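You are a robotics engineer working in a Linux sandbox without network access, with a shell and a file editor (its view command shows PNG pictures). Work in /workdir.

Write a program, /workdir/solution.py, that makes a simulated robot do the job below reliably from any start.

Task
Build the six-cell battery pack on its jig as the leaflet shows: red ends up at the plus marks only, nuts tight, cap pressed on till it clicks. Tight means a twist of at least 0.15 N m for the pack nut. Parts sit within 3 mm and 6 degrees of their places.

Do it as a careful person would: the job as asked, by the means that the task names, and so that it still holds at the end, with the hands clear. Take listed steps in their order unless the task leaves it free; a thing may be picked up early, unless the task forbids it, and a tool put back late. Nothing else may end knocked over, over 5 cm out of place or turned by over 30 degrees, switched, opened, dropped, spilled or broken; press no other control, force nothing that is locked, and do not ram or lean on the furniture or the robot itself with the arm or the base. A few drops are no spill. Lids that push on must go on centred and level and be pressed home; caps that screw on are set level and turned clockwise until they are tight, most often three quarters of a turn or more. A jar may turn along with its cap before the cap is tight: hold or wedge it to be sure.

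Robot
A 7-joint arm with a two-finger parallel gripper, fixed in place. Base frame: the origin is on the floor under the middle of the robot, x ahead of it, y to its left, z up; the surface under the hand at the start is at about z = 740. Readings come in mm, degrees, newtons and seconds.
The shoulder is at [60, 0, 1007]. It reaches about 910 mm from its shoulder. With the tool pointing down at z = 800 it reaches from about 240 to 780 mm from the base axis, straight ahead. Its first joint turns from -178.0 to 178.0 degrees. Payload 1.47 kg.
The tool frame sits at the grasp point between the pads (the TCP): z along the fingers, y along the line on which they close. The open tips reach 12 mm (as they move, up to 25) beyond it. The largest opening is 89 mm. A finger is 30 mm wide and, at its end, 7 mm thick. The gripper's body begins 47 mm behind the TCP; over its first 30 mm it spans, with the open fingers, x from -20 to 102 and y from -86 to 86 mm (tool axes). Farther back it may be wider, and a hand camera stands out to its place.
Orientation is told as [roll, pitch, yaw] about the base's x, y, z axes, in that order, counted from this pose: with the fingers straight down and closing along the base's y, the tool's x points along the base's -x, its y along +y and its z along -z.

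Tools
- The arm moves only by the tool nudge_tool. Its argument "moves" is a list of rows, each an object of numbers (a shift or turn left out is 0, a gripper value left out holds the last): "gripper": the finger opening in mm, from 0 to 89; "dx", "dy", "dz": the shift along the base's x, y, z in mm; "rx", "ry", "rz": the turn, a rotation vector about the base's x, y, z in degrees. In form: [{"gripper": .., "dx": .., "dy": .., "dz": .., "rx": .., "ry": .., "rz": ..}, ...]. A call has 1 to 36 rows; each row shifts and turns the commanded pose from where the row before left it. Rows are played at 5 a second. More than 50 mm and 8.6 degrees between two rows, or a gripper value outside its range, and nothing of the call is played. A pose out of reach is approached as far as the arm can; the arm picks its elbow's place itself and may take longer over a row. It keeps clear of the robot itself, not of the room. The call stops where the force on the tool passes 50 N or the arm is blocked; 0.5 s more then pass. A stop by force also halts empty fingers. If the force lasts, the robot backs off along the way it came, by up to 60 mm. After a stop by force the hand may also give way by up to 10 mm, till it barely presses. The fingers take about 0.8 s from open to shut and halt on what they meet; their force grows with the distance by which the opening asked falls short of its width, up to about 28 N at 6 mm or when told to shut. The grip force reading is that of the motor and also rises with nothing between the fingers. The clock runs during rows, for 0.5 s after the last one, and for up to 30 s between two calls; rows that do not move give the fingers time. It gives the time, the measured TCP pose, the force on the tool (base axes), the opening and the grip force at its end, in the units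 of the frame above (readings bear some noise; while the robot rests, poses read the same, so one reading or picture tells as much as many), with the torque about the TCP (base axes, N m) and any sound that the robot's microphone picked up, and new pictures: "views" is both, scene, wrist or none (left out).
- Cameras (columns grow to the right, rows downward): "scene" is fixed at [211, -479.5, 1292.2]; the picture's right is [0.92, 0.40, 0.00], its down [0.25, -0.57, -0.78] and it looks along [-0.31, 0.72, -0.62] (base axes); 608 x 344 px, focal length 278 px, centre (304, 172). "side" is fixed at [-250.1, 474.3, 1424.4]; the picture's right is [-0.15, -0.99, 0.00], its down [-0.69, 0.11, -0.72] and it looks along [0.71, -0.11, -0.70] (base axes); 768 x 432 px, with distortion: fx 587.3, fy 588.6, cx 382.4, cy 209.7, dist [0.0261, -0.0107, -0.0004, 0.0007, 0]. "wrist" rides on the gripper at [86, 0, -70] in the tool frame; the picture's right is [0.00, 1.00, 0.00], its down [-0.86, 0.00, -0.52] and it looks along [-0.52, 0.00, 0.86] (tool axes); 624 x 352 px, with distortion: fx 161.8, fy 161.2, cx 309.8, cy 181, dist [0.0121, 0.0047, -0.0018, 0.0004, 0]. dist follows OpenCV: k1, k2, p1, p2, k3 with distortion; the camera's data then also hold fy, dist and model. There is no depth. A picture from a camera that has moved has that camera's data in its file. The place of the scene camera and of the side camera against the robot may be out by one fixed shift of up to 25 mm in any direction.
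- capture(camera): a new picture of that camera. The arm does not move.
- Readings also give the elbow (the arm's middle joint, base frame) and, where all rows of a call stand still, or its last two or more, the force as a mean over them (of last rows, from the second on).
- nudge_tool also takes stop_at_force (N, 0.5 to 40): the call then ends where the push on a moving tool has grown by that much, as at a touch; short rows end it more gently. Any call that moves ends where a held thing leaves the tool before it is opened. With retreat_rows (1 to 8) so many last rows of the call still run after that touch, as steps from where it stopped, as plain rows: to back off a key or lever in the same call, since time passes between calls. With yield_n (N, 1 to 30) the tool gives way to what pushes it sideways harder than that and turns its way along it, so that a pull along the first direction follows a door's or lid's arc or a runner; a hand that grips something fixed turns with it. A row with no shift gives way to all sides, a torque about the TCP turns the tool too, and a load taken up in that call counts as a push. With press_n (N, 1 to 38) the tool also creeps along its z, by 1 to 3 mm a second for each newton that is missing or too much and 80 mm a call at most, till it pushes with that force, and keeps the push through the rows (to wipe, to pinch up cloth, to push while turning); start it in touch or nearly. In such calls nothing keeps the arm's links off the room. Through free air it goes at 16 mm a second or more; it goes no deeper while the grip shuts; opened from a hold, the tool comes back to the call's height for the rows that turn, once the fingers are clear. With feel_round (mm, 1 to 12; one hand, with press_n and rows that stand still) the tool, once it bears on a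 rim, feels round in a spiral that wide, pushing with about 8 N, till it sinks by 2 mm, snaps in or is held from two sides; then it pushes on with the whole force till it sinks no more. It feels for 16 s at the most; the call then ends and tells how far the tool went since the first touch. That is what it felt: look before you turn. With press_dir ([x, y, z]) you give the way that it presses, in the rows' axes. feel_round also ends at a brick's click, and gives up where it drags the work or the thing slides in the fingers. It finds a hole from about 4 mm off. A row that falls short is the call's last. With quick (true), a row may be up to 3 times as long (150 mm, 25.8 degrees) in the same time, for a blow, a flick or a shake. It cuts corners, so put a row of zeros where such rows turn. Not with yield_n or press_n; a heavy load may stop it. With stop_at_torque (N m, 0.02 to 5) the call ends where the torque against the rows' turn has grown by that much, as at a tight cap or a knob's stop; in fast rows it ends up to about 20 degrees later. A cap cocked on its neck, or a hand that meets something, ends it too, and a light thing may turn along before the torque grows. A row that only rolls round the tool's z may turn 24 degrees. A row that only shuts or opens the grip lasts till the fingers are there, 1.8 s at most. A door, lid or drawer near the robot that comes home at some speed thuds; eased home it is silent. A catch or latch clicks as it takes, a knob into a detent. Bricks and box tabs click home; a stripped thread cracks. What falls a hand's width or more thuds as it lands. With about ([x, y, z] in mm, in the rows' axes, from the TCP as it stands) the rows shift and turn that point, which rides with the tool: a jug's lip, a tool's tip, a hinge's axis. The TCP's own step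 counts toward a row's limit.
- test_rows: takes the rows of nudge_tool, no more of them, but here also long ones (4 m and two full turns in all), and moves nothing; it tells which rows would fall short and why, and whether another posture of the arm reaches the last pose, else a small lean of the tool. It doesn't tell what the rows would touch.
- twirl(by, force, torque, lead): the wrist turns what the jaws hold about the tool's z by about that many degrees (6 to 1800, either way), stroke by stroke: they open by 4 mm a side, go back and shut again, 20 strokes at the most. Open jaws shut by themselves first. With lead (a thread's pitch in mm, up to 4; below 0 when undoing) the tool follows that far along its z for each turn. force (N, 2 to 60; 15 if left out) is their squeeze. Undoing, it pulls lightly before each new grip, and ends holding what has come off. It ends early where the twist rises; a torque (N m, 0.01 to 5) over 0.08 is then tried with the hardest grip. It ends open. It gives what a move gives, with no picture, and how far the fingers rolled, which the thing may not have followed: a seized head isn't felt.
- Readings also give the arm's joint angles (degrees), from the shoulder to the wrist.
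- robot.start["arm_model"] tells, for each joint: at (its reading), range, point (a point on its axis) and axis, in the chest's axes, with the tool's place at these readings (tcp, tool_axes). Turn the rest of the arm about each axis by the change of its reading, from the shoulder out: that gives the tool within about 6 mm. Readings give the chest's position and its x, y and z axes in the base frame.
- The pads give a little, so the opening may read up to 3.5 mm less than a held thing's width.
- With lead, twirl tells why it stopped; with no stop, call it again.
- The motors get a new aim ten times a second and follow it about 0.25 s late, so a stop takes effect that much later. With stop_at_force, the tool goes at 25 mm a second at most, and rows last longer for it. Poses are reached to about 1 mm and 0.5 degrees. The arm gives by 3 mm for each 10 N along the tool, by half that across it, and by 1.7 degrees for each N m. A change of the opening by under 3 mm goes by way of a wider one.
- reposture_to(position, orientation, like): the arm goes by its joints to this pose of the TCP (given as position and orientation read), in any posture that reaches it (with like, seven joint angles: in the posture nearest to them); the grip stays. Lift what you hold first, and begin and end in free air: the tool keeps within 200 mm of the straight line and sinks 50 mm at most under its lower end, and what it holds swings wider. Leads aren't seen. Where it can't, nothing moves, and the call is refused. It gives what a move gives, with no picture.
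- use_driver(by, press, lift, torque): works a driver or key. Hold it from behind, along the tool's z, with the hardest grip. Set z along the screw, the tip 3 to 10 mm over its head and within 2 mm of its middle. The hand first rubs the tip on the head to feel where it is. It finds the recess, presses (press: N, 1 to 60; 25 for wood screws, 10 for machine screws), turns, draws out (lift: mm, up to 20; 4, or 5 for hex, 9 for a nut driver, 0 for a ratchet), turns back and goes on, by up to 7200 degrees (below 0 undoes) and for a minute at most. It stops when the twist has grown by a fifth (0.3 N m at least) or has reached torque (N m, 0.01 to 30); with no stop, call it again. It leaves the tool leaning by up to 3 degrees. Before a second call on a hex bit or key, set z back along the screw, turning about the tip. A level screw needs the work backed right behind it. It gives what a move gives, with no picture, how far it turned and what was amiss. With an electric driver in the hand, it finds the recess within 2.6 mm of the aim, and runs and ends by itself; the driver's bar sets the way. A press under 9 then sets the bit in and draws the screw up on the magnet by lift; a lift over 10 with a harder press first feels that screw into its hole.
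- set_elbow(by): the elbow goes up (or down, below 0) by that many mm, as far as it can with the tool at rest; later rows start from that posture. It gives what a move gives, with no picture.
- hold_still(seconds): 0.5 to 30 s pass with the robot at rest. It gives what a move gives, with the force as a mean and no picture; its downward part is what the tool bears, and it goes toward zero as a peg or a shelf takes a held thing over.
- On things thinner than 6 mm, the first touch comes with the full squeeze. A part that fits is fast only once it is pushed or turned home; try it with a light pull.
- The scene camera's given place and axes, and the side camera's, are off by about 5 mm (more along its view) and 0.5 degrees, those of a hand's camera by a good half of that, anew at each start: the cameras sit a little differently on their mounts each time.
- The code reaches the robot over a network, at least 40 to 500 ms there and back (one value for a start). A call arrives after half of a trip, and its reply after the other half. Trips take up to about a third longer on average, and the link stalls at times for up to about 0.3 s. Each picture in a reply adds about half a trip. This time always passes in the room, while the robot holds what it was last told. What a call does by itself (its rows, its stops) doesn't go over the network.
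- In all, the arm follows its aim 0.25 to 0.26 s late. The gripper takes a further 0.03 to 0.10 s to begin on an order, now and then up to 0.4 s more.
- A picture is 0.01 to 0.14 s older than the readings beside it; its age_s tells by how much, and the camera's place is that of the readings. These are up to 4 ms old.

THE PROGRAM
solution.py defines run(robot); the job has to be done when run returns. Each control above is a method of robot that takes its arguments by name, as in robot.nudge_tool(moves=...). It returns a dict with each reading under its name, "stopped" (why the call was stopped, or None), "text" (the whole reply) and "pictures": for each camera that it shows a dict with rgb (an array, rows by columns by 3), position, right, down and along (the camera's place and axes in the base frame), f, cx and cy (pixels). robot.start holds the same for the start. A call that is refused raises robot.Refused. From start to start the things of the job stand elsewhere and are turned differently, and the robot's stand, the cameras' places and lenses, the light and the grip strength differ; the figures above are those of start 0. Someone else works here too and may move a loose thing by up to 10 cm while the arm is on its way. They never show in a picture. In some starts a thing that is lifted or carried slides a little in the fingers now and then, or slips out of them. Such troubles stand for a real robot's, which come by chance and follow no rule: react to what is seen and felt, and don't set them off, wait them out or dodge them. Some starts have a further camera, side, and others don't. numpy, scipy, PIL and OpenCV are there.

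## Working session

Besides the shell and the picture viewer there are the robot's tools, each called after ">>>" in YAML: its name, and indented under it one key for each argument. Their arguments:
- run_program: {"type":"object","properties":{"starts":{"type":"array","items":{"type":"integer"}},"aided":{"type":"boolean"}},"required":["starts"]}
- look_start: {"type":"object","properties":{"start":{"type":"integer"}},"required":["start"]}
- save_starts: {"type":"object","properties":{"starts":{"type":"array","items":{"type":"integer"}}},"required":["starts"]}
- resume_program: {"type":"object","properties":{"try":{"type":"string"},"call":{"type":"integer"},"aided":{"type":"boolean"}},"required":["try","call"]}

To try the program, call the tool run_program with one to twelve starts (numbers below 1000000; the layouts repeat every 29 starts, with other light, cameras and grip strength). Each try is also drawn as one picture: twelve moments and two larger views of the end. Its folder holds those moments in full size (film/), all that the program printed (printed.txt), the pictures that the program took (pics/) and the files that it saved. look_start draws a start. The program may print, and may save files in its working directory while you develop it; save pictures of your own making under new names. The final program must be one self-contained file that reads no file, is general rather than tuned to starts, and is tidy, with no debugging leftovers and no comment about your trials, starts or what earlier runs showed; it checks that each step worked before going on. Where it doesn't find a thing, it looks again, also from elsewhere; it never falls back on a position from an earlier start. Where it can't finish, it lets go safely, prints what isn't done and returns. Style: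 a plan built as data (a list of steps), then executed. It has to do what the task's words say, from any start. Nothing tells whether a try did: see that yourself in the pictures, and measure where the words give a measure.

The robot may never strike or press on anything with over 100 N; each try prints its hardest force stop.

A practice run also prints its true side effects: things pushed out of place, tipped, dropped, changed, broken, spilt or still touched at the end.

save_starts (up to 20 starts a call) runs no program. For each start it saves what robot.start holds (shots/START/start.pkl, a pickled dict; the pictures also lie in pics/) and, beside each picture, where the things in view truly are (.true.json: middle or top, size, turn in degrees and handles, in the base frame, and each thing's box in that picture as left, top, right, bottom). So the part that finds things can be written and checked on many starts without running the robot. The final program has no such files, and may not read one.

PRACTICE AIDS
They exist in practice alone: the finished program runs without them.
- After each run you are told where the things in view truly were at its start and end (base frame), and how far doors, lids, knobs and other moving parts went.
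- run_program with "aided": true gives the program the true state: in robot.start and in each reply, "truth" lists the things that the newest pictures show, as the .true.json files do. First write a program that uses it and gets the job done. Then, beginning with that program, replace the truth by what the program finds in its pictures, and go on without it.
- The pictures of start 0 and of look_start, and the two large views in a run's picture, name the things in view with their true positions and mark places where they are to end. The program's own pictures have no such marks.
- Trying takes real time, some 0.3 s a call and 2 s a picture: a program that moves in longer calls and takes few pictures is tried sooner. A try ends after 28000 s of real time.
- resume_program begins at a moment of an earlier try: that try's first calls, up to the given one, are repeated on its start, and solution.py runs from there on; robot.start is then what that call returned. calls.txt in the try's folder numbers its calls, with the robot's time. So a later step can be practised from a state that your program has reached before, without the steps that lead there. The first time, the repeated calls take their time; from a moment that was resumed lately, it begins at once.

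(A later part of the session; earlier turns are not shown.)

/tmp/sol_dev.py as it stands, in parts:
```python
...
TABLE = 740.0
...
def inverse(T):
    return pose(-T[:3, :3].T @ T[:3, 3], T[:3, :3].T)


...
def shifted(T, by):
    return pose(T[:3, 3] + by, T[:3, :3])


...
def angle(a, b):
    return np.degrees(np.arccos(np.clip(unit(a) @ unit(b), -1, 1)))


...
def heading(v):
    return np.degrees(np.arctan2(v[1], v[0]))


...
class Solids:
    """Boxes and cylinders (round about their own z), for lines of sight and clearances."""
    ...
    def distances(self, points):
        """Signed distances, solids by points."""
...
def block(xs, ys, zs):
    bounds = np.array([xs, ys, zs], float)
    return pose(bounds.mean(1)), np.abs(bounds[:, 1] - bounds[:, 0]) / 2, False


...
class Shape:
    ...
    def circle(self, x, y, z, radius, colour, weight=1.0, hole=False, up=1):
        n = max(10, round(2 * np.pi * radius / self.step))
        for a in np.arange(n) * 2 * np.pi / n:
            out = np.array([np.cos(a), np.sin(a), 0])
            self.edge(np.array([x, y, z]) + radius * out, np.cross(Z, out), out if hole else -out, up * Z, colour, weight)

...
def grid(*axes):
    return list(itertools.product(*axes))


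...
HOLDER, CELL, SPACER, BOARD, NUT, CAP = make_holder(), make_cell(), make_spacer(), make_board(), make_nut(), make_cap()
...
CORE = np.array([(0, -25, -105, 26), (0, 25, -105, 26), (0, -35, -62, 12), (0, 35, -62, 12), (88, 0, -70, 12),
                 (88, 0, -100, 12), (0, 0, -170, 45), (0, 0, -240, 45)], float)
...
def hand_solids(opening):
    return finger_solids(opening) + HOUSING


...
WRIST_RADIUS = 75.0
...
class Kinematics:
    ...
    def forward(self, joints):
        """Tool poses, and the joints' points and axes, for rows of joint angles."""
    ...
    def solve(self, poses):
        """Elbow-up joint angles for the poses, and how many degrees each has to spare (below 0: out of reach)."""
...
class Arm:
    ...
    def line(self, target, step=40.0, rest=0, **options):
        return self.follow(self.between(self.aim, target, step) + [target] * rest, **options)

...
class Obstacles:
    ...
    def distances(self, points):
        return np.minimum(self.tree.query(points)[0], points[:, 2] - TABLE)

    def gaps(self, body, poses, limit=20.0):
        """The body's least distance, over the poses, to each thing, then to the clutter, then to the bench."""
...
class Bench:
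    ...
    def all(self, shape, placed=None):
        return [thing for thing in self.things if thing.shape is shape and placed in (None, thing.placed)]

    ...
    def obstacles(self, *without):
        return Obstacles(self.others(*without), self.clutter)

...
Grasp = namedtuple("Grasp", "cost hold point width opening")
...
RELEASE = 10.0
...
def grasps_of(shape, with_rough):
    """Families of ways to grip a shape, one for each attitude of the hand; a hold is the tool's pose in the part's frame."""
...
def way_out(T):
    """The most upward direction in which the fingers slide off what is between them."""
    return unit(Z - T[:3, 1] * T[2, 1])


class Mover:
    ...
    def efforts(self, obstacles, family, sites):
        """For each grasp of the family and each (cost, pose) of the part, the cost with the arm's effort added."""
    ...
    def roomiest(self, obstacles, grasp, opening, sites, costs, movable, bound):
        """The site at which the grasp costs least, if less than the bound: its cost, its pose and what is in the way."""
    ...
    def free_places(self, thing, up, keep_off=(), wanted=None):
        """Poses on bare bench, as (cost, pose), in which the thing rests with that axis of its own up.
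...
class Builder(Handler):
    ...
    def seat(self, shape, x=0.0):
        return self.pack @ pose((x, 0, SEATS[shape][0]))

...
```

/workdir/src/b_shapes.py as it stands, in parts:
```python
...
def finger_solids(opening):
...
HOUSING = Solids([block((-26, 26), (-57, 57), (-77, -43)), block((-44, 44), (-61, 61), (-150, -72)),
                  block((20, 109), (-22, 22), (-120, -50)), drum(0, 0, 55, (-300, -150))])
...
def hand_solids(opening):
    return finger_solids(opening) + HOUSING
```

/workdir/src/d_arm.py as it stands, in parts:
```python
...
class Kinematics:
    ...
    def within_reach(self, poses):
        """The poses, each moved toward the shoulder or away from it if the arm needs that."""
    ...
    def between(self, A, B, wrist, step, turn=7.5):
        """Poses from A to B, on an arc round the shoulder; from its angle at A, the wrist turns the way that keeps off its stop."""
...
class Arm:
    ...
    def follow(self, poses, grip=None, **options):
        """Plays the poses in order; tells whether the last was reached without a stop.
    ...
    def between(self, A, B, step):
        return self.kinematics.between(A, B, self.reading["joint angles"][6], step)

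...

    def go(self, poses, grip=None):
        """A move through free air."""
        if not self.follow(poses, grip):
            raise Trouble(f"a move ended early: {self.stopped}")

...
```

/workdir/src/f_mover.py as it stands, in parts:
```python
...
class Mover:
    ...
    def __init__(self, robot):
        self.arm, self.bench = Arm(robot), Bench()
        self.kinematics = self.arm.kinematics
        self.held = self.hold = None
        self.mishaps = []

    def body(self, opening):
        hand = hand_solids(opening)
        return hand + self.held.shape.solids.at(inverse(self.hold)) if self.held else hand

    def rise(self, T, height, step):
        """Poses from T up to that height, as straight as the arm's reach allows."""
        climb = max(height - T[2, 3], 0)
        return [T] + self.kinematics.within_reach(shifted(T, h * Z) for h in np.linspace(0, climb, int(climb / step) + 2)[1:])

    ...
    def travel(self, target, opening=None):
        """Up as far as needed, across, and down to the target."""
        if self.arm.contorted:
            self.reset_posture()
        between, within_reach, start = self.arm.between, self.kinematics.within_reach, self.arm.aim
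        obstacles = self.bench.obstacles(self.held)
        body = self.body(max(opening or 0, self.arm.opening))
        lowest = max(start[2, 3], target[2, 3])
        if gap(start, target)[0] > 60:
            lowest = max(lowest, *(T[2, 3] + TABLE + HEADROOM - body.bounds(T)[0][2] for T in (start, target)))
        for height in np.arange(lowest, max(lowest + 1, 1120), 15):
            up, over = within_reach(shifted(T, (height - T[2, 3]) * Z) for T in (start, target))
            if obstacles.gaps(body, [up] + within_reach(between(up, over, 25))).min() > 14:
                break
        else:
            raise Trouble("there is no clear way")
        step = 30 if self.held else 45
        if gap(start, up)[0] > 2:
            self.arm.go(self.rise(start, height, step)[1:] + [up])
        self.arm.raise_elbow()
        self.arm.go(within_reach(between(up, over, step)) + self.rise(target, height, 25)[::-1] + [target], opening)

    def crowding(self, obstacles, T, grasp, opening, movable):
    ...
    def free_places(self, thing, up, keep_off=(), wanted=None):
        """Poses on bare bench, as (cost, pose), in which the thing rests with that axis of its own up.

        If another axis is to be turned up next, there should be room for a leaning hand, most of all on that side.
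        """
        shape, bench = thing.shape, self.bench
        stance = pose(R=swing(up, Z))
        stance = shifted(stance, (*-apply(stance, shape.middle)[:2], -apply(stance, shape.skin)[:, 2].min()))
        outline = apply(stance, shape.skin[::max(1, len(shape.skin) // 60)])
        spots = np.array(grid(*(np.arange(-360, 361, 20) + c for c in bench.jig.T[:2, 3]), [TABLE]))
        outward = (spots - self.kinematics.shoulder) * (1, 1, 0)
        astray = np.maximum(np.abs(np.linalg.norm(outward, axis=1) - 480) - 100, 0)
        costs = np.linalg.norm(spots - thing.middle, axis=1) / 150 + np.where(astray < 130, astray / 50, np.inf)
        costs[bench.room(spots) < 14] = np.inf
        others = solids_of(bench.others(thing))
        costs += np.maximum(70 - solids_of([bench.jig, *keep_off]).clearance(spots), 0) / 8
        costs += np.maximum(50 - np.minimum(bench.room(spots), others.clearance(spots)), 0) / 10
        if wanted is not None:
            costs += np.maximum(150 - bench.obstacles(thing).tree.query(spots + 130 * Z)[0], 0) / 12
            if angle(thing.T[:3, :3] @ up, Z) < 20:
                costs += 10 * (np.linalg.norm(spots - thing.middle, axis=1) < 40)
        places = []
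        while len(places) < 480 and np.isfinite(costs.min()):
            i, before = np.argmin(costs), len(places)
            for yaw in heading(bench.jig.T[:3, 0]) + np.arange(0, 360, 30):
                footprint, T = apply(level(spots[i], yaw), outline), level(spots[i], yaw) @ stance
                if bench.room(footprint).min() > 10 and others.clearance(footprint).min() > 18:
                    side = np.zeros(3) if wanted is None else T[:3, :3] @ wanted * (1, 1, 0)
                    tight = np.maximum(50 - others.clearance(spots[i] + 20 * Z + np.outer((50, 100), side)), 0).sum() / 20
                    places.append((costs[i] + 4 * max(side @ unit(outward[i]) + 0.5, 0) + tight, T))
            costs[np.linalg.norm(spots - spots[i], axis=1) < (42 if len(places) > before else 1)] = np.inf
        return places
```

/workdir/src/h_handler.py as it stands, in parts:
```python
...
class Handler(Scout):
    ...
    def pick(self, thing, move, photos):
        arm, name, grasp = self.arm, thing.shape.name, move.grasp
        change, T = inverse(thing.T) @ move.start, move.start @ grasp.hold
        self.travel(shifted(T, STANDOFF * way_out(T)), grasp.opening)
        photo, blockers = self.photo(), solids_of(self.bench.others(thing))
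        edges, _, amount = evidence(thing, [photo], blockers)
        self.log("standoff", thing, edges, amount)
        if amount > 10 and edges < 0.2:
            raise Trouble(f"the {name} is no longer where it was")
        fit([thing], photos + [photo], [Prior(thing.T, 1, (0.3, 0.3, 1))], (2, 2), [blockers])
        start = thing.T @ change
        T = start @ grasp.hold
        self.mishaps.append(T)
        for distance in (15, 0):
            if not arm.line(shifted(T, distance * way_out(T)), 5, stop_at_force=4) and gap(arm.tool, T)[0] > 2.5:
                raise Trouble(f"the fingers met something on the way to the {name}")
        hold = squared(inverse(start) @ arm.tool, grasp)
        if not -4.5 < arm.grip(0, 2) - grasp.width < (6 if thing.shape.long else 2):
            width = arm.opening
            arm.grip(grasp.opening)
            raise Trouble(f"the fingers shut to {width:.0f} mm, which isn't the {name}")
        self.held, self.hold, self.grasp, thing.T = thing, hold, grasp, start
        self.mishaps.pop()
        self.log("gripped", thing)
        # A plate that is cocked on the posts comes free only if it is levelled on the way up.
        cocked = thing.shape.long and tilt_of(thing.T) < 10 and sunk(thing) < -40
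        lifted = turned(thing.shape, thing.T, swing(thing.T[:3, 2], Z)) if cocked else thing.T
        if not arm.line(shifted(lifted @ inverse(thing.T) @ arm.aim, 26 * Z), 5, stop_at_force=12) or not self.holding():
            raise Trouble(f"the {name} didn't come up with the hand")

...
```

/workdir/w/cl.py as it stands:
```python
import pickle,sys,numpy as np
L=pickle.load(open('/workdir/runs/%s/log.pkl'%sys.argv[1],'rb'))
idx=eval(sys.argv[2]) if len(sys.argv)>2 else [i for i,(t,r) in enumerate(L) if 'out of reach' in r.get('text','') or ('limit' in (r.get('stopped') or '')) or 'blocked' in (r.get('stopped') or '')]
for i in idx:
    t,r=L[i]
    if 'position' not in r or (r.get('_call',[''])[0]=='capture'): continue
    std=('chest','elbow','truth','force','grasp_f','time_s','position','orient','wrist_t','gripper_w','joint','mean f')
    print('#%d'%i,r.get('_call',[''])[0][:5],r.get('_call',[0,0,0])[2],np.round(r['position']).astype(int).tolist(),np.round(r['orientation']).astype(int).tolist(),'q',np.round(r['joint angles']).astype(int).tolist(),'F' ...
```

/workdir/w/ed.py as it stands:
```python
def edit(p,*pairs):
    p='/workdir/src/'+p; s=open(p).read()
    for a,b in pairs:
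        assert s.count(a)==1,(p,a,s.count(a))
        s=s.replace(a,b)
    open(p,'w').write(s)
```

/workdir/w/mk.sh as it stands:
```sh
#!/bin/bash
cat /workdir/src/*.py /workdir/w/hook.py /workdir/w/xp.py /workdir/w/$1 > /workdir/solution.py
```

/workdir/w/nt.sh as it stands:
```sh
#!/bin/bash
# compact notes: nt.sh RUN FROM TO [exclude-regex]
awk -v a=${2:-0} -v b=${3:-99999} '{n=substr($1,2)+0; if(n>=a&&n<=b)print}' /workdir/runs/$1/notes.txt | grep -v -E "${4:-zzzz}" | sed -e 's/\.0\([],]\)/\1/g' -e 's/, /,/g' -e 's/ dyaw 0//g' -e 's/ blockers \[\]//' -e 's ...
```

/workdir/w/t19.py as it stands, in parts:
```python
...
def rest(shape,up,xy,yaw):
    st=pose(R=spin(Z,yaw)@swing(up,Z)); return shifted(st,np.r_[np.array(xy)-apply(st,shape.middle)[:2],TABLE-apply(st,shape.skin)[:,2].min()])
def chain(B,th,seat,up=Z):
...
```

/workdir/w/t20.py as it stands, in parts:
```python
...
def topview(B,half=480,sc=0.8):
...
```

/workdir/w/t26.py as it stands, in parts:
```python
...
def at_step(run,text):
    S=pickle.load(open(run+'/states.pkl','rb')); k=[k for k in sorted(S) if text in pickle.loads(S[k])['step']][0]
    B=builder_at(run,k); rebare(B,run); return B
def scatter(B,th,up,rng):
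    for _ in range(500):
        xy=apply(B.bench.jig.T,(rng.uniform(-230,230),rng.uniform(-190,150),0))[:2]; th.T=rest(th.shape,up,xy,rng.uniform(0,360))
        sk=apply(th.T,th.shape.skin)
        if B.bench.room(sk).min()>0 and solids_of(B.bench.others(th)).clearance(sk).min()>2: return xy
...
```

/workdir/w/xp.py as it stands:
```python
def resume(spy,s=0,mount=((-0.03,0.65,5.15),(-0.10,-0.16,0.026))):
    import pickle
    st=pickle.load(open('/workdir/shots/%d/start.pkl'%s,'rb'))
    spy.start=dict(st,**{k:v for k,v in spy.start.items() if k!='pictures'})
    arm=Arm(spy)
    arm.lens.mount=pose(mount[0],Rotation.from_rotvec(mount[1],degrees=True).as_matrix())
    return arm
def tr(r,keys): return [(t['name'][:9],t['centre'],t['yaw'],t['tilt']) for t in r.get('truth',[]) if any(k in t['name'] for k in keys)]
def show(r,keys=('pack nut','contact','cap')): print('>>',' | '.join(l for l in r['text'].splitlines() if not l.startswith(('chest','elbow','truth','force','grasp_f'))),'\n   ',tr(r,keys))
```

```bash
cd /workdir/w; export OMP_NUM_THREADS=1 OPENBLAS_NUM_THREADS=1; (python3 t26.py 7 4 > mc_old.txt 2>&1 &) ; sleep 8; python3 - <<'EOF'
from ed import edit
edit('b_shapes.py',("""    return finger_solids(opening) + HOUSING
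""","""    knuckles = 66 + 0.22 * opening
    return finger_solids(opening) + HOUSING + Solids([block((-14, 14), (-knuckles, knuckles), (-100, -54))])
"""))
edit('d_arm.py',('''    def go(self, poses, grip=None):
        """A move through free air."""
        if not self.follow(poses, grip):
''','''    def go(self, poses, grip=None, **options):
        """A move through free air."""
        if poses and not self.follow(poses, grip, **options):
'''))
edit('f_mover.py',('''        """Up as far as needed, across, and down to the target."""''','''        """Up as far as needed, across, and down to the target; feeling the way where that leads close by the clutter."""'''),
("""        self.arm.go(within_reach(between(up, over, step)) + self.rise(target, height, 25)[::-1] + [target], opening)
""","""        down, body = self.rise(target, height, 25)[::-1] + [target], self.body(opening or self.arm.opening)
        clear = np.cumprod([obstacles.gaps(body, [T])[-2] > 12 for T in down]).sum()
        self.arm.go(within_reach(between(up, over, step)) + down[:clear], opening)
        self.arm.go(down[clear:], stop_at_force=5)
"""))
edit('h_handler.py',("""        change, T = inverse(thing.T) @ move.start, move.start @ grasp.hold
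""","""        change, T = inverse(thing.T) @ move.start, move.start @ grasp.hold
        self.mishaps.append(T)
"""),("""        T = start @ grasp.hold
        self.mishaps.append(T)
""","""        T = start @ grasp.hold
"""))
EOF
python3 t26.py 7 4 > mc_new.txt 2>&1; sleep 20; grep -c OK mc_old.txt mc_new.txt; diff <(sed 's/ [0-9]*s / /' mc_old.txt) <(sed 's/ [0-9]*s / /' mc_new.txt)
```

```text
mc_old.txt:48
mc_new.txt:47
4c4
< nut [-0. -0. -1.] 029_start17 [-131. -136.] OK 2 180>107 90>0
---
> nut [-0. -0. -1.] 029_start17 [-131. -136.] FAIL 5 180>180 180>180 180>180 180>180 180>180
37c37
< cell [0. 1. 0.] 030_start38 [-15.  67.] OK 1 90>180
---
> cell [0. 1. 0.] 030_start38 [-15.  67.] OK 2 90>180 180>180
```

```bash
cd /workdir/w; cat t19.py | head -40; cat > t39.py <<'EOF'
from t26 import *
from t20 import topview
rng=np.random.default_rng(7); runs=sorted(glob.glob('../runs/029_*')+glob.glob('../runs/030_*'))
for k in range(4):
    run=runs[rng.integers(len(runs))]; B=at_step(run,'second nut'); th=B.bench.all(NUT,False)[0]; xy=scatter(B,th,-Z,rng)
print(run,xy)
im,px=topview(B)
chain(B,th,B.seat(NUT,82),Z)
for up in NUT.leans:
    pl=B.free_places(th,up,wanted=Z); print(len(pl))
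for c,T in pl: cv2.circle(im,px(T[:3,3]),3,(0,255,0),1)
cv2.imwrite('o.png',im)
EOF
python3 t39.py
```

```text
from dev import *
import time
def show(B,th,mv,t):
    print('   %.1fs'%(time.process_time()-t),'none' if mv is None else 'cost %.1f grasp %.1f w %.0f open %.0f tilt %.0f>%.0f part tilt %.0f>%.0f goal %s %s'%(mv.cost,mv.grasp.cost,mv.grasp.width,mv.grasp.opening,angle((mv.start@mv.grasp.hold)[:3,2],-Z),angle((mv.goal@mv.grasp.hold)[:3,2],-Z),tilt_of(mv.start),tilt_of(mv.goal),mv.goal[:3,3].round(),[b.shape.name for b in mv.blockers]))
def rest(shape,up,xy,yaw):
    st=pose(R=spin(Z,yaw)@swing(up,Z)); return shifted(st,np.r_[np.array(xy)-apply(st,shape.middle)[:2],TABLE-apply(st,shape.skin)[:,2].min()])
def chain(B,th,seat,up=Z):
    for k in range(5):
        t=time.process_time(); mv=B.choose(th,[(0,seat@tw) for tw in th.shape.twins],B.loose(th))
        if mv: show(B,th,mv,t); return True
        for axis in sorted([*th.shape.ups,*th.shape.leans],key=lambda a:-a@up):
            mv=B.choose(th,B.free_places(th,axis,wanted=up),[],rough=True)
            if mv: break
        show(B,th,mv,t)
        if not mv: return False
        ups=th.shape.ups; u=ups[np.argmax(ups@axis+0.01*(ups@up))]
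        if th.shape in(SPACER,BOARD) and axis@Z>0.5: u=Z
        if th.shape is BOARD and -0.95<axis@Z<-0.5: u=spin(X,-129*np.sign(axis[1]))@Z
        T=turned(th.shape,mv.goal,swing(mv.goal[:3,:3]@u,Z)); th.T=T; th.T=shifted(T,sunk(th)*Z)
if __name__=='__main__':
    R='../runs/025_start34'
    for xy,up,yaw in (((635,336),-Z,0),((581,553),Y,-104),((560,470),Y,135),((300,420),-Z,0)):
        B=builder_at(R,400); nut=B.bench.all(NUT,False)[0]; nut.T=rest(NUT,up,xy,yaw); print('nut',xy,up); chain(B,nut,B.seat(NUT,82))
    for xy,up,yaw in (((600,420),-Z,0),((600,420),X,100),((600,420),Y,130),((600,420),Z,130)):
        B=builder_at(R,400); th=B.bench.all(CAP,False)[0]; th.T=rest(CAP,up,xy,yaw); print('cap',xy,up); chain(B,th,B.seat(CAP))
    for xy,up,yaw in (((560,480),Y,-45),((560,480),spin(X,135)@Z,-45),((560,480),-Z,-45)):
        B=builder_at(R,296); th=B.bench.all(BOARD,False)[0]; th.T=rest(BOARD,up,xy,yaw); print('board',xy,up); chain(B,th,B.seat(BOARD))
    B=builder_at(R,275); th=B.bench.all(SPACER,False)[0]; th.T=rest(SPACER,Y,(560,480),-45); print('spacer'); chain(B,th,B.seat(SPACER))
    for up,yaw in ((Z,0),(Y,0),(Y,90),(Y,180),(Y,270)):
        B=builder_at(R,184); th=B.bench.all(CELL,False)[0]; th.T=rest(CELL,up,(560,480),yaw); print('cell',up,yaw); chain(B,th,B.seat(CELL,60)@FLIP,-Z)
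    for up in (Z,Y,-Y):
        B=builder_at(R,30); th=B.bench.all(HOLDER)[0]; th.T=rest(HOLDER,up,(540,490),-45); print('holder',up); chain(B,th,B.bench.jig.T@pose((0,0,8)))
../runs/029_start17 [332.10590131 361.42407777]
   8.5s cost 8.8 grasp 4.5 w 24 open 42 tilt 0>0 part tilt 180>180 goal [201. 425. 753.] []
   7.1s cost 7.9 grasp 4.5 w 24 open 42 tilt 0>0 part tilt 180>180 goal [221. 385. 753.] []
   8.2s cost 7.6 grasp 4.5 w 24 open 42 tilt 0>0 part tilt 180>180 goal [201. 425. 753.] []
   8.2s cost 7.9 grasp 4.5 w 24 open 42 tilt 0>0 part tilt 180>180 goal [221. 385. 753.] []
   9.0s cost 7.6 grasp 4.5 w 24 open 42 tilt 0>0 part tilt 180>180 goal [201. 425. 753.] []
468
489
486
```

View /workdir/w/o.png

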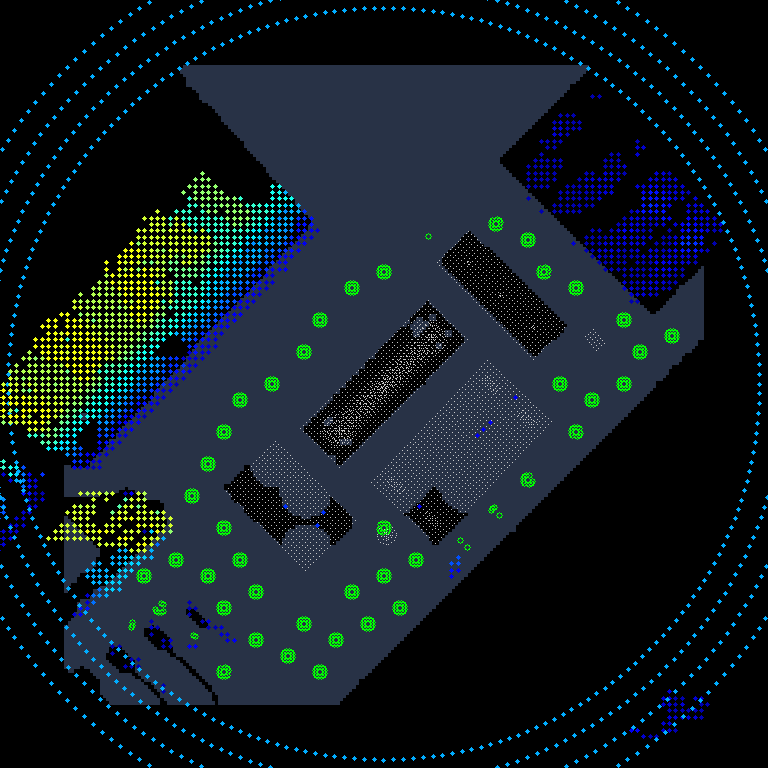

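```bash
cd /workdir/w; cat > t39.py <<'EOF'
from t26 import *
import sol_dev
rng=np.random.default_rng(7); runs=sorted(glob.glob('../runs/029_*')+glob.glob('../runs/030_*'))
for k in range(4):
    run=runs[rng.integers(len(runs))]; B=at_step(run,'second nut'); th=B.bench.all(NUT,False)[0]; xy=scatter(B,th,-Z,rng)
for xy in (xy,(201,425),(221,385)):
  th.T=rest(NUT,-Z,xy,0)
  for up in NUT.leans[1:]:
    goals=B.free_places(th,up,wanted=Z)
    starts=[(0,th.T@tw) for tw in NUT.twins]; here,there=B.bench.obstacles(),B.bench.obstacles(th)
    for f in grasps_of(NUT,True):
        ps,gs=B.efforts(here,f,starts),B.efforts(there,f,goals)
        ok=np.isfinite(ps.min(1)+gs.min(1))
        for g,p,q in zip(np.array(f,object)[ok],ps[ok],gs[ok]):
            g=Grasp(*g)
            a=B.roomiest(here,g,g.opening,starts,p,[],np.inf); b=B.roomiest(there,g,g.width+RELEASE,goals,q,[],np.inf)
            i=np.argmin(p); T=starts[i][1]@g.hold; j=np.argmin(q); U=goals[j][1]@g.hold
            if g.opening-g.width>10: print(np.round(xy),round(angle(up,Z)),'cost %.1f'%g.cost,'lean %.0f>%.0f'%(angle(T[:3,2],-Z),angle(U[:3,2],-Z)),'n',np.isfinite(p).sum(),np.isfinite(q).sum(),'pick %.1f place %.1f'%(a[0],b[0]),here.gaps(hand_solids(g.opening),[T])[-1].round(1),there.gaps(hand_solids(g.opening),[U])[-1].round(1))
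EOF
python3 t39.py | head -60
```

```text
[332. 361.] 107 cost 6.2 lean 0>73 n 20 9 pick 0.9 place inf 4.2 2.7
[332. 361.] 107 cost 7.5 lean 0>73 n 20 9 pick 1.0 place inf 4.2 6.6
[332. 361.] 107 cost 14.2 lean 0>73 n 20 9 pick 0.8 place inf 6.2 3.3
[332. 361.] 107 cost 15.5 lean 0>73 n 20 9 pick 0.8 place inf 6.2 7.1
[201 425] 107 cost 6.2 lean 0>73 n 20 9 pick 0.4 place inf 4.2 2.7
[201 425] 107 cost 7.5 lean 0>73 n 20 9 pick 0.4 place inf 4.2 6.6
[201 425] 107 cost 14.2 lean 0>73 n 20 9 pick 0.4 place inf 6.2 3.3
[201 425] 107 cost 15.5 lean 0>73 n 20 9 pick 0.4 place inf 6.2 7.1
[221 385] 107 cost 6.2 lean 0>73 n 20 10 pick 0.4 place inf 4.2 2.7
[221 385] 107 cost 7.5 lean 0>73 n 20 10 pick 0.4 place inf 4.2 6.6
[221 385] 107 cost 14.2 lean 0>73 n 20 10 pick 0.4 place inf 6.2 3.3
[221 385] 107 cost 15.5 lean 0>73 n 20 10 pick 0.4 place inf 6.2 7.1
```

```bash
cd /workdir/w; cat > t39.py <<'EOF'
from t26 import *
from t20 import topview
rng=np.random.default_rng(7); runs=sorted(glob.glob('../runs/029_*')+glob.glob('../runs/030_*'))
for k in range(4):
    run=runs[rng.integers(len(runs))]; B=at_step(run,'second nut'); th=B.bench.all(NUT,False)[0]; xy=scatter(B,th,-Z,rng)
im,px=topview(B)
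up=NUT.leans[2]
goals=B.free_places(th,up,wanted=Z)
starts=[(0,th.T@tw) for tw in NUT.twins]; here,there=B.bench.obstacles(),B.bench.obstacles(th)
for f in grasps_of(NUT,True):
    ps,gs=B.efforts(here,f,starts),B.efforts(there,f,goals)
    ok=np.isfinite(ps.min(1)+gs.min(1))
    if ok.any():
        k=np.flatnonzero(ok)[0]; g=f[k]
        tools=np.array([T@g.hold for c,T in goals])
        balls=CORE[:,:3]@tools[:,:3,:3].transpose(0,2,1)+tools[:,None,:3,3]
        room=(there.tree.query(balls)[0]-CORE[:,3]).min(1)
        j,sp=B.kinematics.solve(tools); wr=there.distances(B.kinematics.forward(j)[2][:,5])-WRIST_RADIUS
        print(len(goals),'room',(room>0).sum(),'reach',(sp>0).sum(),'wrist',(wr>0).sum(),'room&reach',((room>0)&(sp>0)).sum(),'all',((room>0)&(sp>0)&(wr>0)).sum(), tools[0,:3,:3].round(2)[2])
        for T,r,s,w in zip(tools,room,sp,wr):
            if s>0: cv2.line(im,px(T[:3,3]),px(T[:3,3]-25*T[:3,2]),(0,255,0) if r>0 and w>0 else (0,0,255) if r<=0 else (0,255,255))
        for i in np.flatnonzero(np.isfinite(gs[k])):
            T=tools[i]; gp=there.gaps(hand_solids(33.5),[T,shifted(T,18*way_out(T))]); print(T[:3,3].round(),[(t.shape.name,round(x,1)) for t,x in zip(there.things,gp) if x<3],gp[-2:].round(1))
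cv2.imwrite('o.png',im)
EOF
python3 t39.py | head -60
```

```text
484 room 149 reach 97 wrist 389 room&reach 30 all 11 [ 0.96  0.   -0.29]
[199. 490. 764.] [('cell stand', np.float64(-13.4))] [-1.2  2.5]
[585.  23. 764.] [('cap', np.float64(-7.1))] [-6.5  2.5]
[646. 386. 764.] [('jig', np.float64(0.4)), ('holder', np.float64(-5.4)), ('spacer', np.float64(-5.6)), ('nut tray', np.float64(0.1))] [20.   2.5]
[502. 510. 764.] [('cell stand', np.float64(-13.5))] [-5.4  2.5]
[656. 346. 764.] [('jig', np.float64(-5.6)), ('holder', np.float64(-10.9)), ('spacer', np.float64(-10.1)), ('board', np.float64(-6.4)), ('cell', np.float64(0.1)), ('nut tray', np.float64(-3.9))] [20.   2.5]
[666. 346. 764.] [('nut tray', np.float64(-9.5))] [15.7  2.5]
[199. 580. 764.] [('cell stand', np.float64(-2.8))] [-2.3  2.5]
[402. 580. 764.] [('cell stand', np.float64(-7.9))] [1.9 2.5]
[567. 418. 764.] [('jig', np.float64(-6.8)), ('holder', np.float64(-5.6)), ('spacer', np.float64(-11.3)), ('board', np.float64(-3.5)), ('cell', np.float64(-9.0)), ('cell stand', np.float64(1.1)), ('nut', np.float64(-0.0))] [0.2 2.5]
```

View /workdir/w/o.png

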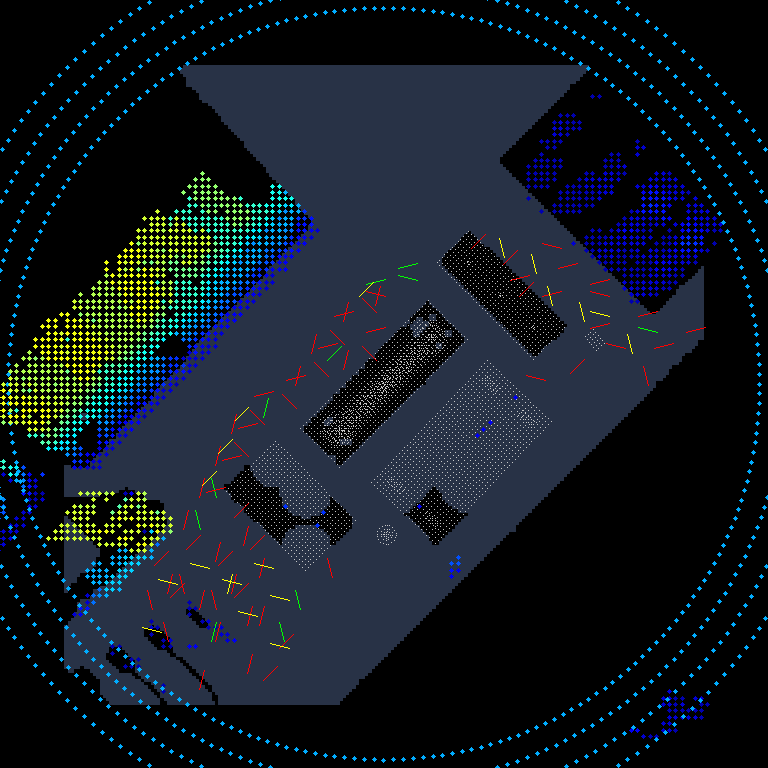

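```bash
cd /workdir/w; export OMP_NUM_THREADS=1 OPENBLAS_NUM_THREADS=1; python3 - <<'EOF'
from ed import edit
edit('f_mover.py',("""        self.mishaps = []
""","""        self.mishaps = []
        self.chance = np.random.default_rng(0)
"""),
("""        spots = np.array(grid(*(np.arange(-360, 361, 20) + c for c in bench.jig.T[:2, 3]), [TABLE]))
""","""        spots = np.array(grid(*(np.arange(-360, 361, 20) + c for c in bench.jig.T[:2, 3] + self.chance.uniform(-10, 10, 2)), [TABLE]))
"""),
("""        while len(places) < 480 and np.isfinite(costs.min()):
            i, before = np.argmin(costs), len(places)
            for yaw in heading(bench.jig.T[:3, 0]) + np.arange(0, 360, 30):
""","""        while len(places) < (960 if shape.small else 480) and np.isfinite(costs.min()):
            i, before = np.argmin(costs), len(places)
            for yaw in heading(bench.jig.T[:3, 0]) + np.arange(0, 360, 30) + shape.small * self.chance.uniform(0, 30):
"""),
("< (42 if len(places) > before else 1)]","< (1 if len(places) == before else 30 if shape.small else 42)]"))
EOF
sed -i "s#glob.glob('../runs/029_\*')+glob.glob('../runs/030_\*'))#glob.glob('../runs/029_*')+glob.glob('../runs/030_*')+(glob.glob('../runs/041_*')+glob.glob('../runs/035_*') if int(sys.argv[1])>10 else []))#" t26.py
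(python3 t26.py 7 4 nut cap > mc_a.txt 2>&1 &); sleep 5; timeout 520 python3 t26.py 11 14 nut > mc_b.txt 2>&1; cut -c1-110 mc_a.txt mc_b.txt | awk '{$2="";$3="";$4="";print}'
```

```text
nut    030_start63 [-92. 107.] OK 2 10s 180>107 90>0
nut    030_start24 [148. 81.] OK 2 14s 180>107 90>0
nut    030_start28 [135. 22.] OK 3 24s 180>180 180>107 90>0
nut    029_start17 [-131. -136.] OK 4 31s 180>180 180>180 180>107 90>0
nut    029_start13 [-141. 45.] OK 1 1s 90>0
nut    029_start12 [ -60. -189.] OK 1 2s 90>0
nut    030_start24 [160. 28.] OK 1 2s 90>0
nut    029_start15 [-161. 88.] OK 1 1s 90>0
cap    030_start23 [-120. -53.] OK 3 11s 180>90 90>0 0>0
cap    030_start63 [ 215. -117.] OK 3 9s 180>90 90>0 0>0
cap    029_start12 [159. 131.] OK 2 10s 180>90 90>0
cap    029_start17 [-57. -50.] OK 2 10s 180>90 90>0
cap    030_start25 [173. -31.] OK 2 6s 90>25 0>0
cap    029_start12 [-82. 65.] OK 3 16s 90>90 90>25 0>0
cap    030_start25 [-216. -148.] OK 2 5s 90>25 0>0
cap    029_start18 [ 84. -69.] OK 3 12s 90>90 90>25 0>0
cap    030_start22 [ 188. -139.] OK 1 1s 90>0
cap    030_start27 [-228. 66.] OK 2 14s 90>90 90>0
cap    030_start24 [-37. 87.] OK 2 11s 90>90 90>0
cap    029_start15 [59. 80.] OK 2 2s 90>0 0>0
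nut    029_start18 [-162. 126.] OK 4 40s 180>180 180>180 180>107 90>0
nut    029_start18 [-170. 132.] OK 4 31s 180>180 180>180 180>107 90>0
nut    041_start144 [-167. 78.] OK 2 10s 180>107 90>0
nut    030_start38 [ 6. 88.] OK 2 11s 180>107 90>0
nut    041_start149 [139. 105.] OK 2 15s 180>107 90>0
nut    041_start149 [-130. -179.] OK 2 16s 180>107 90>0
nut    035_start111 [-14. 118.] OK 2 14s 180>107 90>0
nut    030_start28 [228. -34.] OK 2 12s 180>107 90>0
nut    041_start144 [-214. 98.] OK 2 10s 180>107 90>0
nut    029_start15 [-151. -182.] OK 2 10s 180>107 90>0
nut    029_start12 [-171. 61.] OK 2 10s 180>107 90>0
nut    035_start114 [-218. 84.] OK 2 11s 180>107 90>0
nut    035_start123 [ -3. 100.] OK 2 10s 180>107 90>0
nut    029_start16 [-85. 64.] OK 2 12s 180>107 90>0
nut    029_start17 [88. 76.] OK 1 2s 90>0
nut    029_start15 [-161. 23.] OK 1 2s 90>0
nut    035_start122 [132. 114.] OK 1 2s 90>0
nut    035_start111 [-214. -68.] OK 1 2s 90>0
nut    035_start117 [-164. -107.] OK 1 1s 90>0
nut    041_start149 [-202. 106.] OK 1 1s 90>0
nut    030_start22 [-123. -177.] OK 1 3s 90>0
nut    029_start20 [ 66. -70.] OK 1 1s 90>0
nut    030_start22 [-48. 120.] OK 1 2s 90>0
nut    030_start27 [141. 42.] OK 1 3s 90>0
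nut    041_start140 [140. 69.] OK 1 1s 90>0
nut    035_start114 [ 133. -105.] OK 1 3s 90>0
nut    029_start13 [-66. 60.] OK 1 1s 90>0
nut    030_start63 [137. -49.] OK 1 2s 90>0
```

```bash
cd /workdir/w; for s in 139 147 143; do echo "== $s"; n=$(grep -m1 "!!" ../runs/041_start$s/notes.txt | sed 's/#\([0-9]*\).*/\1/'); ./nt.sh 041_start$s $((n-22)) $((n+24)) track | uniq | head -17; done; echo; ./nt.sh 041_start148 173 185
```

```text
== 139
#173 t320 examine cell at [202,495,781]: 0.61/0.80 [202,496,781] d[-0.2 -0.5  0.7] tilt 180/180
#173 t320 move cost 2.7 grasp 0.5 open 39 tilt 0>0 goal [455,357,787]
#175 t323 standoff 0.78/60
#178 t328 gripped w 21.0 F [-0.3,-0.2,0.6]
#182 t334 hold 0.67>0.51 d [-0,0,0.2] r [0,0,-0] w 21.0 truth d[0.1 0.6 0.3] tilt 180/180
#186 t341 lower err [0.2,0.5,0.5] F [-0.8,1.6,0.9]
#189 t344 sits 0.21 off 0.9 lean 0.1 d[-0.4 -0.9  0.5] tilt 180/180
#194 t353 sits 0.31 off 1.0 lean 0.8 d[-0.4 -0.6  1.1] tilt 179/180
#194 t353 !! the cell doesn't sit in its place.
#199 t364 examine cell at [455,357,788]: 0.77/0.97 [455,356,788] d[-0.9 -0.9  0.8] tilt 180/180
#199 t364 move cost 3.0 grasp 0.5 open 39 tilt 0>0 goal [455,357,787]
#201 t369 standoff 0.49/56
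#204 t373 gripped w 20.8 F [-0.6,-0.3,0.8]
#208 t378 hold 0.59>0.44 d [-0,0,-0.4] r [0,0,0] w 20.8 truth d[ 0.3 -0.4  0.8] tilt 180/180
#212 t384 lower err [0,0.4,0.3] F [0.2,-0.5,1.4]
#215 t388 sits 0.50 off 0.4 lean 0.1 d[ 0.2 -0.4  0.5] tilt 180/180
#215 t388 === put on the spacer
== 147
#290 t554 lower err [1.1,0.8,4.6] F [0,-0.5,0.4]
#292 t573 lower err [1.3,-0.9,4.4] F [0.1,-0.9,2.1]
#296 t577 hold 0.43>0.36 d [0,-0,-0.4] r [-0,0,-0] w 23.4 truth d[ 0.5 -0.3 -3.3] tilt 0/40
#300 t582 lower err [-0,0.2,4.3] F [-0.1,0.1,1.1]
#302 t588 lower err [-1.5,-1.1,-1.8] F [-0.6,-1.4,0.5]
#303 t588 on post [-2.72,-1.33,-1.81]
#306 t592 sits 0.25 off 1.1 lean 0.0 d[ 1.7  3.4 -0.1] tilt 0/60
#311 t600 sits 0.26 off 0.7 lean 5.5 d[1.6 4.1 0.4] tilt 5/60
#311 t600 !! the nut doesn't sit in its place.
#318 t613 examine nut at [426,457,836]: 
#331 t643 examine nut at [421,449,829]: 0.38/0.91 [422,451,830] d[-1.9 -1.3 -6. ] tilt 7/60
== 143
#31 t40 === put the holder in the jig
#35 t76 examine cell at [278,428,781]: 0.73/1.03 [278,427,781] ? tilt 180
#39 t84 examine cell at [314,464,781]: 0.75/0.95 [315,464,780] ? tilt 0
#44 t96 examine holder at [592,393,784]: 0.71/0.74 [592,393,784] ? tilt 0
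#44 t96 marks [nan,nan,nan,nan,nan,nan] [nan,nan,nan,nan,nan,nan]
#46 t101 marks [0.49,0,0.52,0.01,0.49,0.02] [nan,nan,nan,nan,nan,nan]
#46 t101 move cost 7.2 grasp 1.9 open 48 tilt 12>12 goal [485,329,748]
#48 t105 standoff 0.85/179
#51 t110 gripped w 30.0 F [0.4,-0.7,-0.5]
#53 t114 !! a move ended early: stopped in row 4: the held thing left the tool
#54 t115 !! Freeing the hand: the hand can't draw back: stopped in row 1: the held thing left the tool
#59 t126 examine holder at [593,393,785]: 0.78/0.81 [595,395,784] ? tilt 0
#66 t137 examine spacer at [411,256,760]: 0.89/0.92 [411,256,761] ? tilt 0
#76 t159 examine nut at [575,301,748]: 0.74/2.18 [575,301,748] ? tilt 13

#173 t348 hold 0.78>0.55 d [0,0,-1.3] r [-0,0,-0] w 20.7 truth d[ 1.8 -0.3  2.3] tilt 0/1
#173 t348 track [-0.62,-0.08,0] 14.61
#177 t355 lower err [0.7,0.3,2.7] F [2.5,-0.2,0.2]
#179 t374 lower err [1.1,-1,2.6] F [0.7,-0.1,1.4]
```

```bash
cd /workdir/w; ./nt.sh 041_start147 265 400 track | uniq | head -44; python3 cl.py 041_start143 "range(51,58)" | cut -c1-200; grep -A3 -m1 "#179" ../runs/041_start148/notes.txt
```

```text
#268 t519 standoff 0.76/63
#271 t524 gripped w 24.0 F [0,0.7,0]
#275 t532 hold 0.70>0.27 d [-0,-0,-1.8] r [-0,-0,0] w 24.0 truth d[0.3 0.7 2.1] tilt 0/3
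#279 t538 lower err [-1,-0.4,7.7] F [0.6,-0.6,1.6]
#281 t544 lower err [-3.4,-3,1] F [-0.5,-0.8,1.1]
#282 t544 on post [-3.87,-2.86,1]
#286 t548 hold 0.36>0.43 d [0,0,2.9] r [0,0,-0] w 23.4 truth d[-0.2  0.  -3.4] tilt 0/39
#290 t554 lower err [1.1,0.8,4.6] F [0,-0.5,0.4]
#292 t573 lower err [1.3,-0.9,4.4] F [0.1,-0.9,2.1]
#296 t577 hold 0.43>0.36 d [0,-0,-0.4] r [-0,0,-0] w 23.4 truth d[ 0.5 -0.3 -3.3] tilt 0/40
#300 t582 lower err [-0,0.2,4.3] F [-0.1,0.1,1.1]
#302 t588 lower err [-1.5,-1.1,-1.8] F [-0.6,-1.4,0.5]
#303 t588 on post [-2.72,-1.33,-1.81]
#306 t592 sits 0.25 off 1.1 lean 0.0 d[ 1.7  3.4 -0.1] tilt 0/60
#311 t600 sits 0.26 off 0.7 lean 5.5 d[1.6 4.1 0.4] tilt 5/60
#311 t600 !! the nut doesn't sit in its place.
#318 t613 examine nut at [426,457,836]: 
#331 t643 examine nut at [421,449,829]: 0.38/0.91 [422,451,830] d[-1.9 -1.3 -6. ] tilt 7/60
#336 t658 examine nut at [422,451,830]: 0.64/1.10 [423,452,837] d[-0.9  0.1  0.8] tilt 61/60
#336 t658 move cost 11.5 grasp 2.3 open 42 tilt 36>25 goal [426,457,829]
#338 t673 standoff 0.61/52
#341 t677 gripped w 23.9 F [-0.3,0.1,0.5]
#345 t684 hold 0.90>0.89 d [0.2,-0,0.5] r [-0,-0,0] w 23.9 truth d[-0.5  1.   0.2] tilt 0/1
#349 t690 lower err [0.9,-0.4,6] F [-0.3,0,0]
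#351 t694 lower err [0.5,1.6,0.3] F [-0.8,-0.5,1.2]
#352 t694 on post [-0.04,0.24,0.43]
#355 t698 sits 0.65 off 0.2 lean 0.0 d[-0.8 -0.8 -0.1] tilt 0/0
#355 t698 === run the first nut down
#360 t767 twirl 1090.0 None z 857.5 [[426,457,834],[624,488,746]]
#363 t815 twirl 620.0 None z 856.1 [[426,458,832],[624,488,746]]
#364 t818 === put on the second nut
#373 t839 examine nut at [624,488,746]: 0.73/2.60 [624,488,746] d[-0.2  0.2  0.4] tilt 6/0
#373 t839 move cost 4.5 grasp 1.5 open 42 tilt 6>0 goal [542,341,829]
#376 t846 standoff 0.68/60
#379 t851 gripped w 23.9 F [0.9,-0.9,0.6]
#383 t858 hold 0.74>0.31 d [0,0,-0.8] r [0,-0,0] w 23.9 truth d[-0.6 -0.7  0.4] tilt 0/6
#387 t864 lower err [0.1,0.2,0.6] F [1.6,-0.2,-0.3]
#388 t864 on post [0.85,0.03,0.58]
#391 t867 sits 0.57 off 0.1 lean 0.0 d[-0.8 -1.  -0.1] tilt 0/0
#391 t867 === tighten the second nut
#396 t935 twirl 1080.0 None z 856.4 [[426,458,832],[542,341,834]]
#399 t996 twirl 900.0 None z 854.0 [[427,457,832],[542,341,832]]
#51 nudge 2 [594, 389, 773] [0, 12, -63] q [29, 50, 5, 77, 10, 52, -90] F [0, -1, 0] w30 
#52 nudge 6 [595, 390, 799] [0, 12, -63] q [29, 48, 6, 76, 10, 55, -90] F [0, -1, 0] w30 
#53 nudge 4 [595, 390, 877] [0, 12, -63] q [28, 42, 6, 72, 9, 64, -88] F [0, 1, -1] w0 stopped in row 4: the held thing left the tool; the commanded pose is now the measured one
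#54 nudge 5 [594, 390, 877] [0, 12, -63] q [28, 42, 6, 72, 9, 64, -88] F [0, -1, 0] w0 stopped in row 1: the held thing left the tool; the commanded pose is now the measured one
#55 nudge 4 [595, 390, 917] [0, 12, -63] q [28, 41, 6, 69, 8, 70, -87] F [0, 0, 1] w0 
#56 nudge 11 [591, 383, 832] [0, 0, -87] q [36, 44, -1, 75, 1, 61, -58] F [0, 0, 0] w89 
#179 t374 lower err [1.1, -1.0, 2.6] F [0.7, -0.1, 1.4]
#187 t386 sits 0.76 off 0.9 lean 0.4 d[-0.3 -0.9  0.4] dyaw 0 tilt 0/0
#187 t386 === put in cell 3 with its red end up
#193 t397 examine cell at [197.0, 428.0, 752.0]: 0.65/1.01 [196.0, 428.0, 751.0] d[-0.9 -0.   0.2] dyaw 0 tilt 90/90
```

```bash
cd /workdir/w; ./mk.sh b1.py
```

```text
(no output)
```

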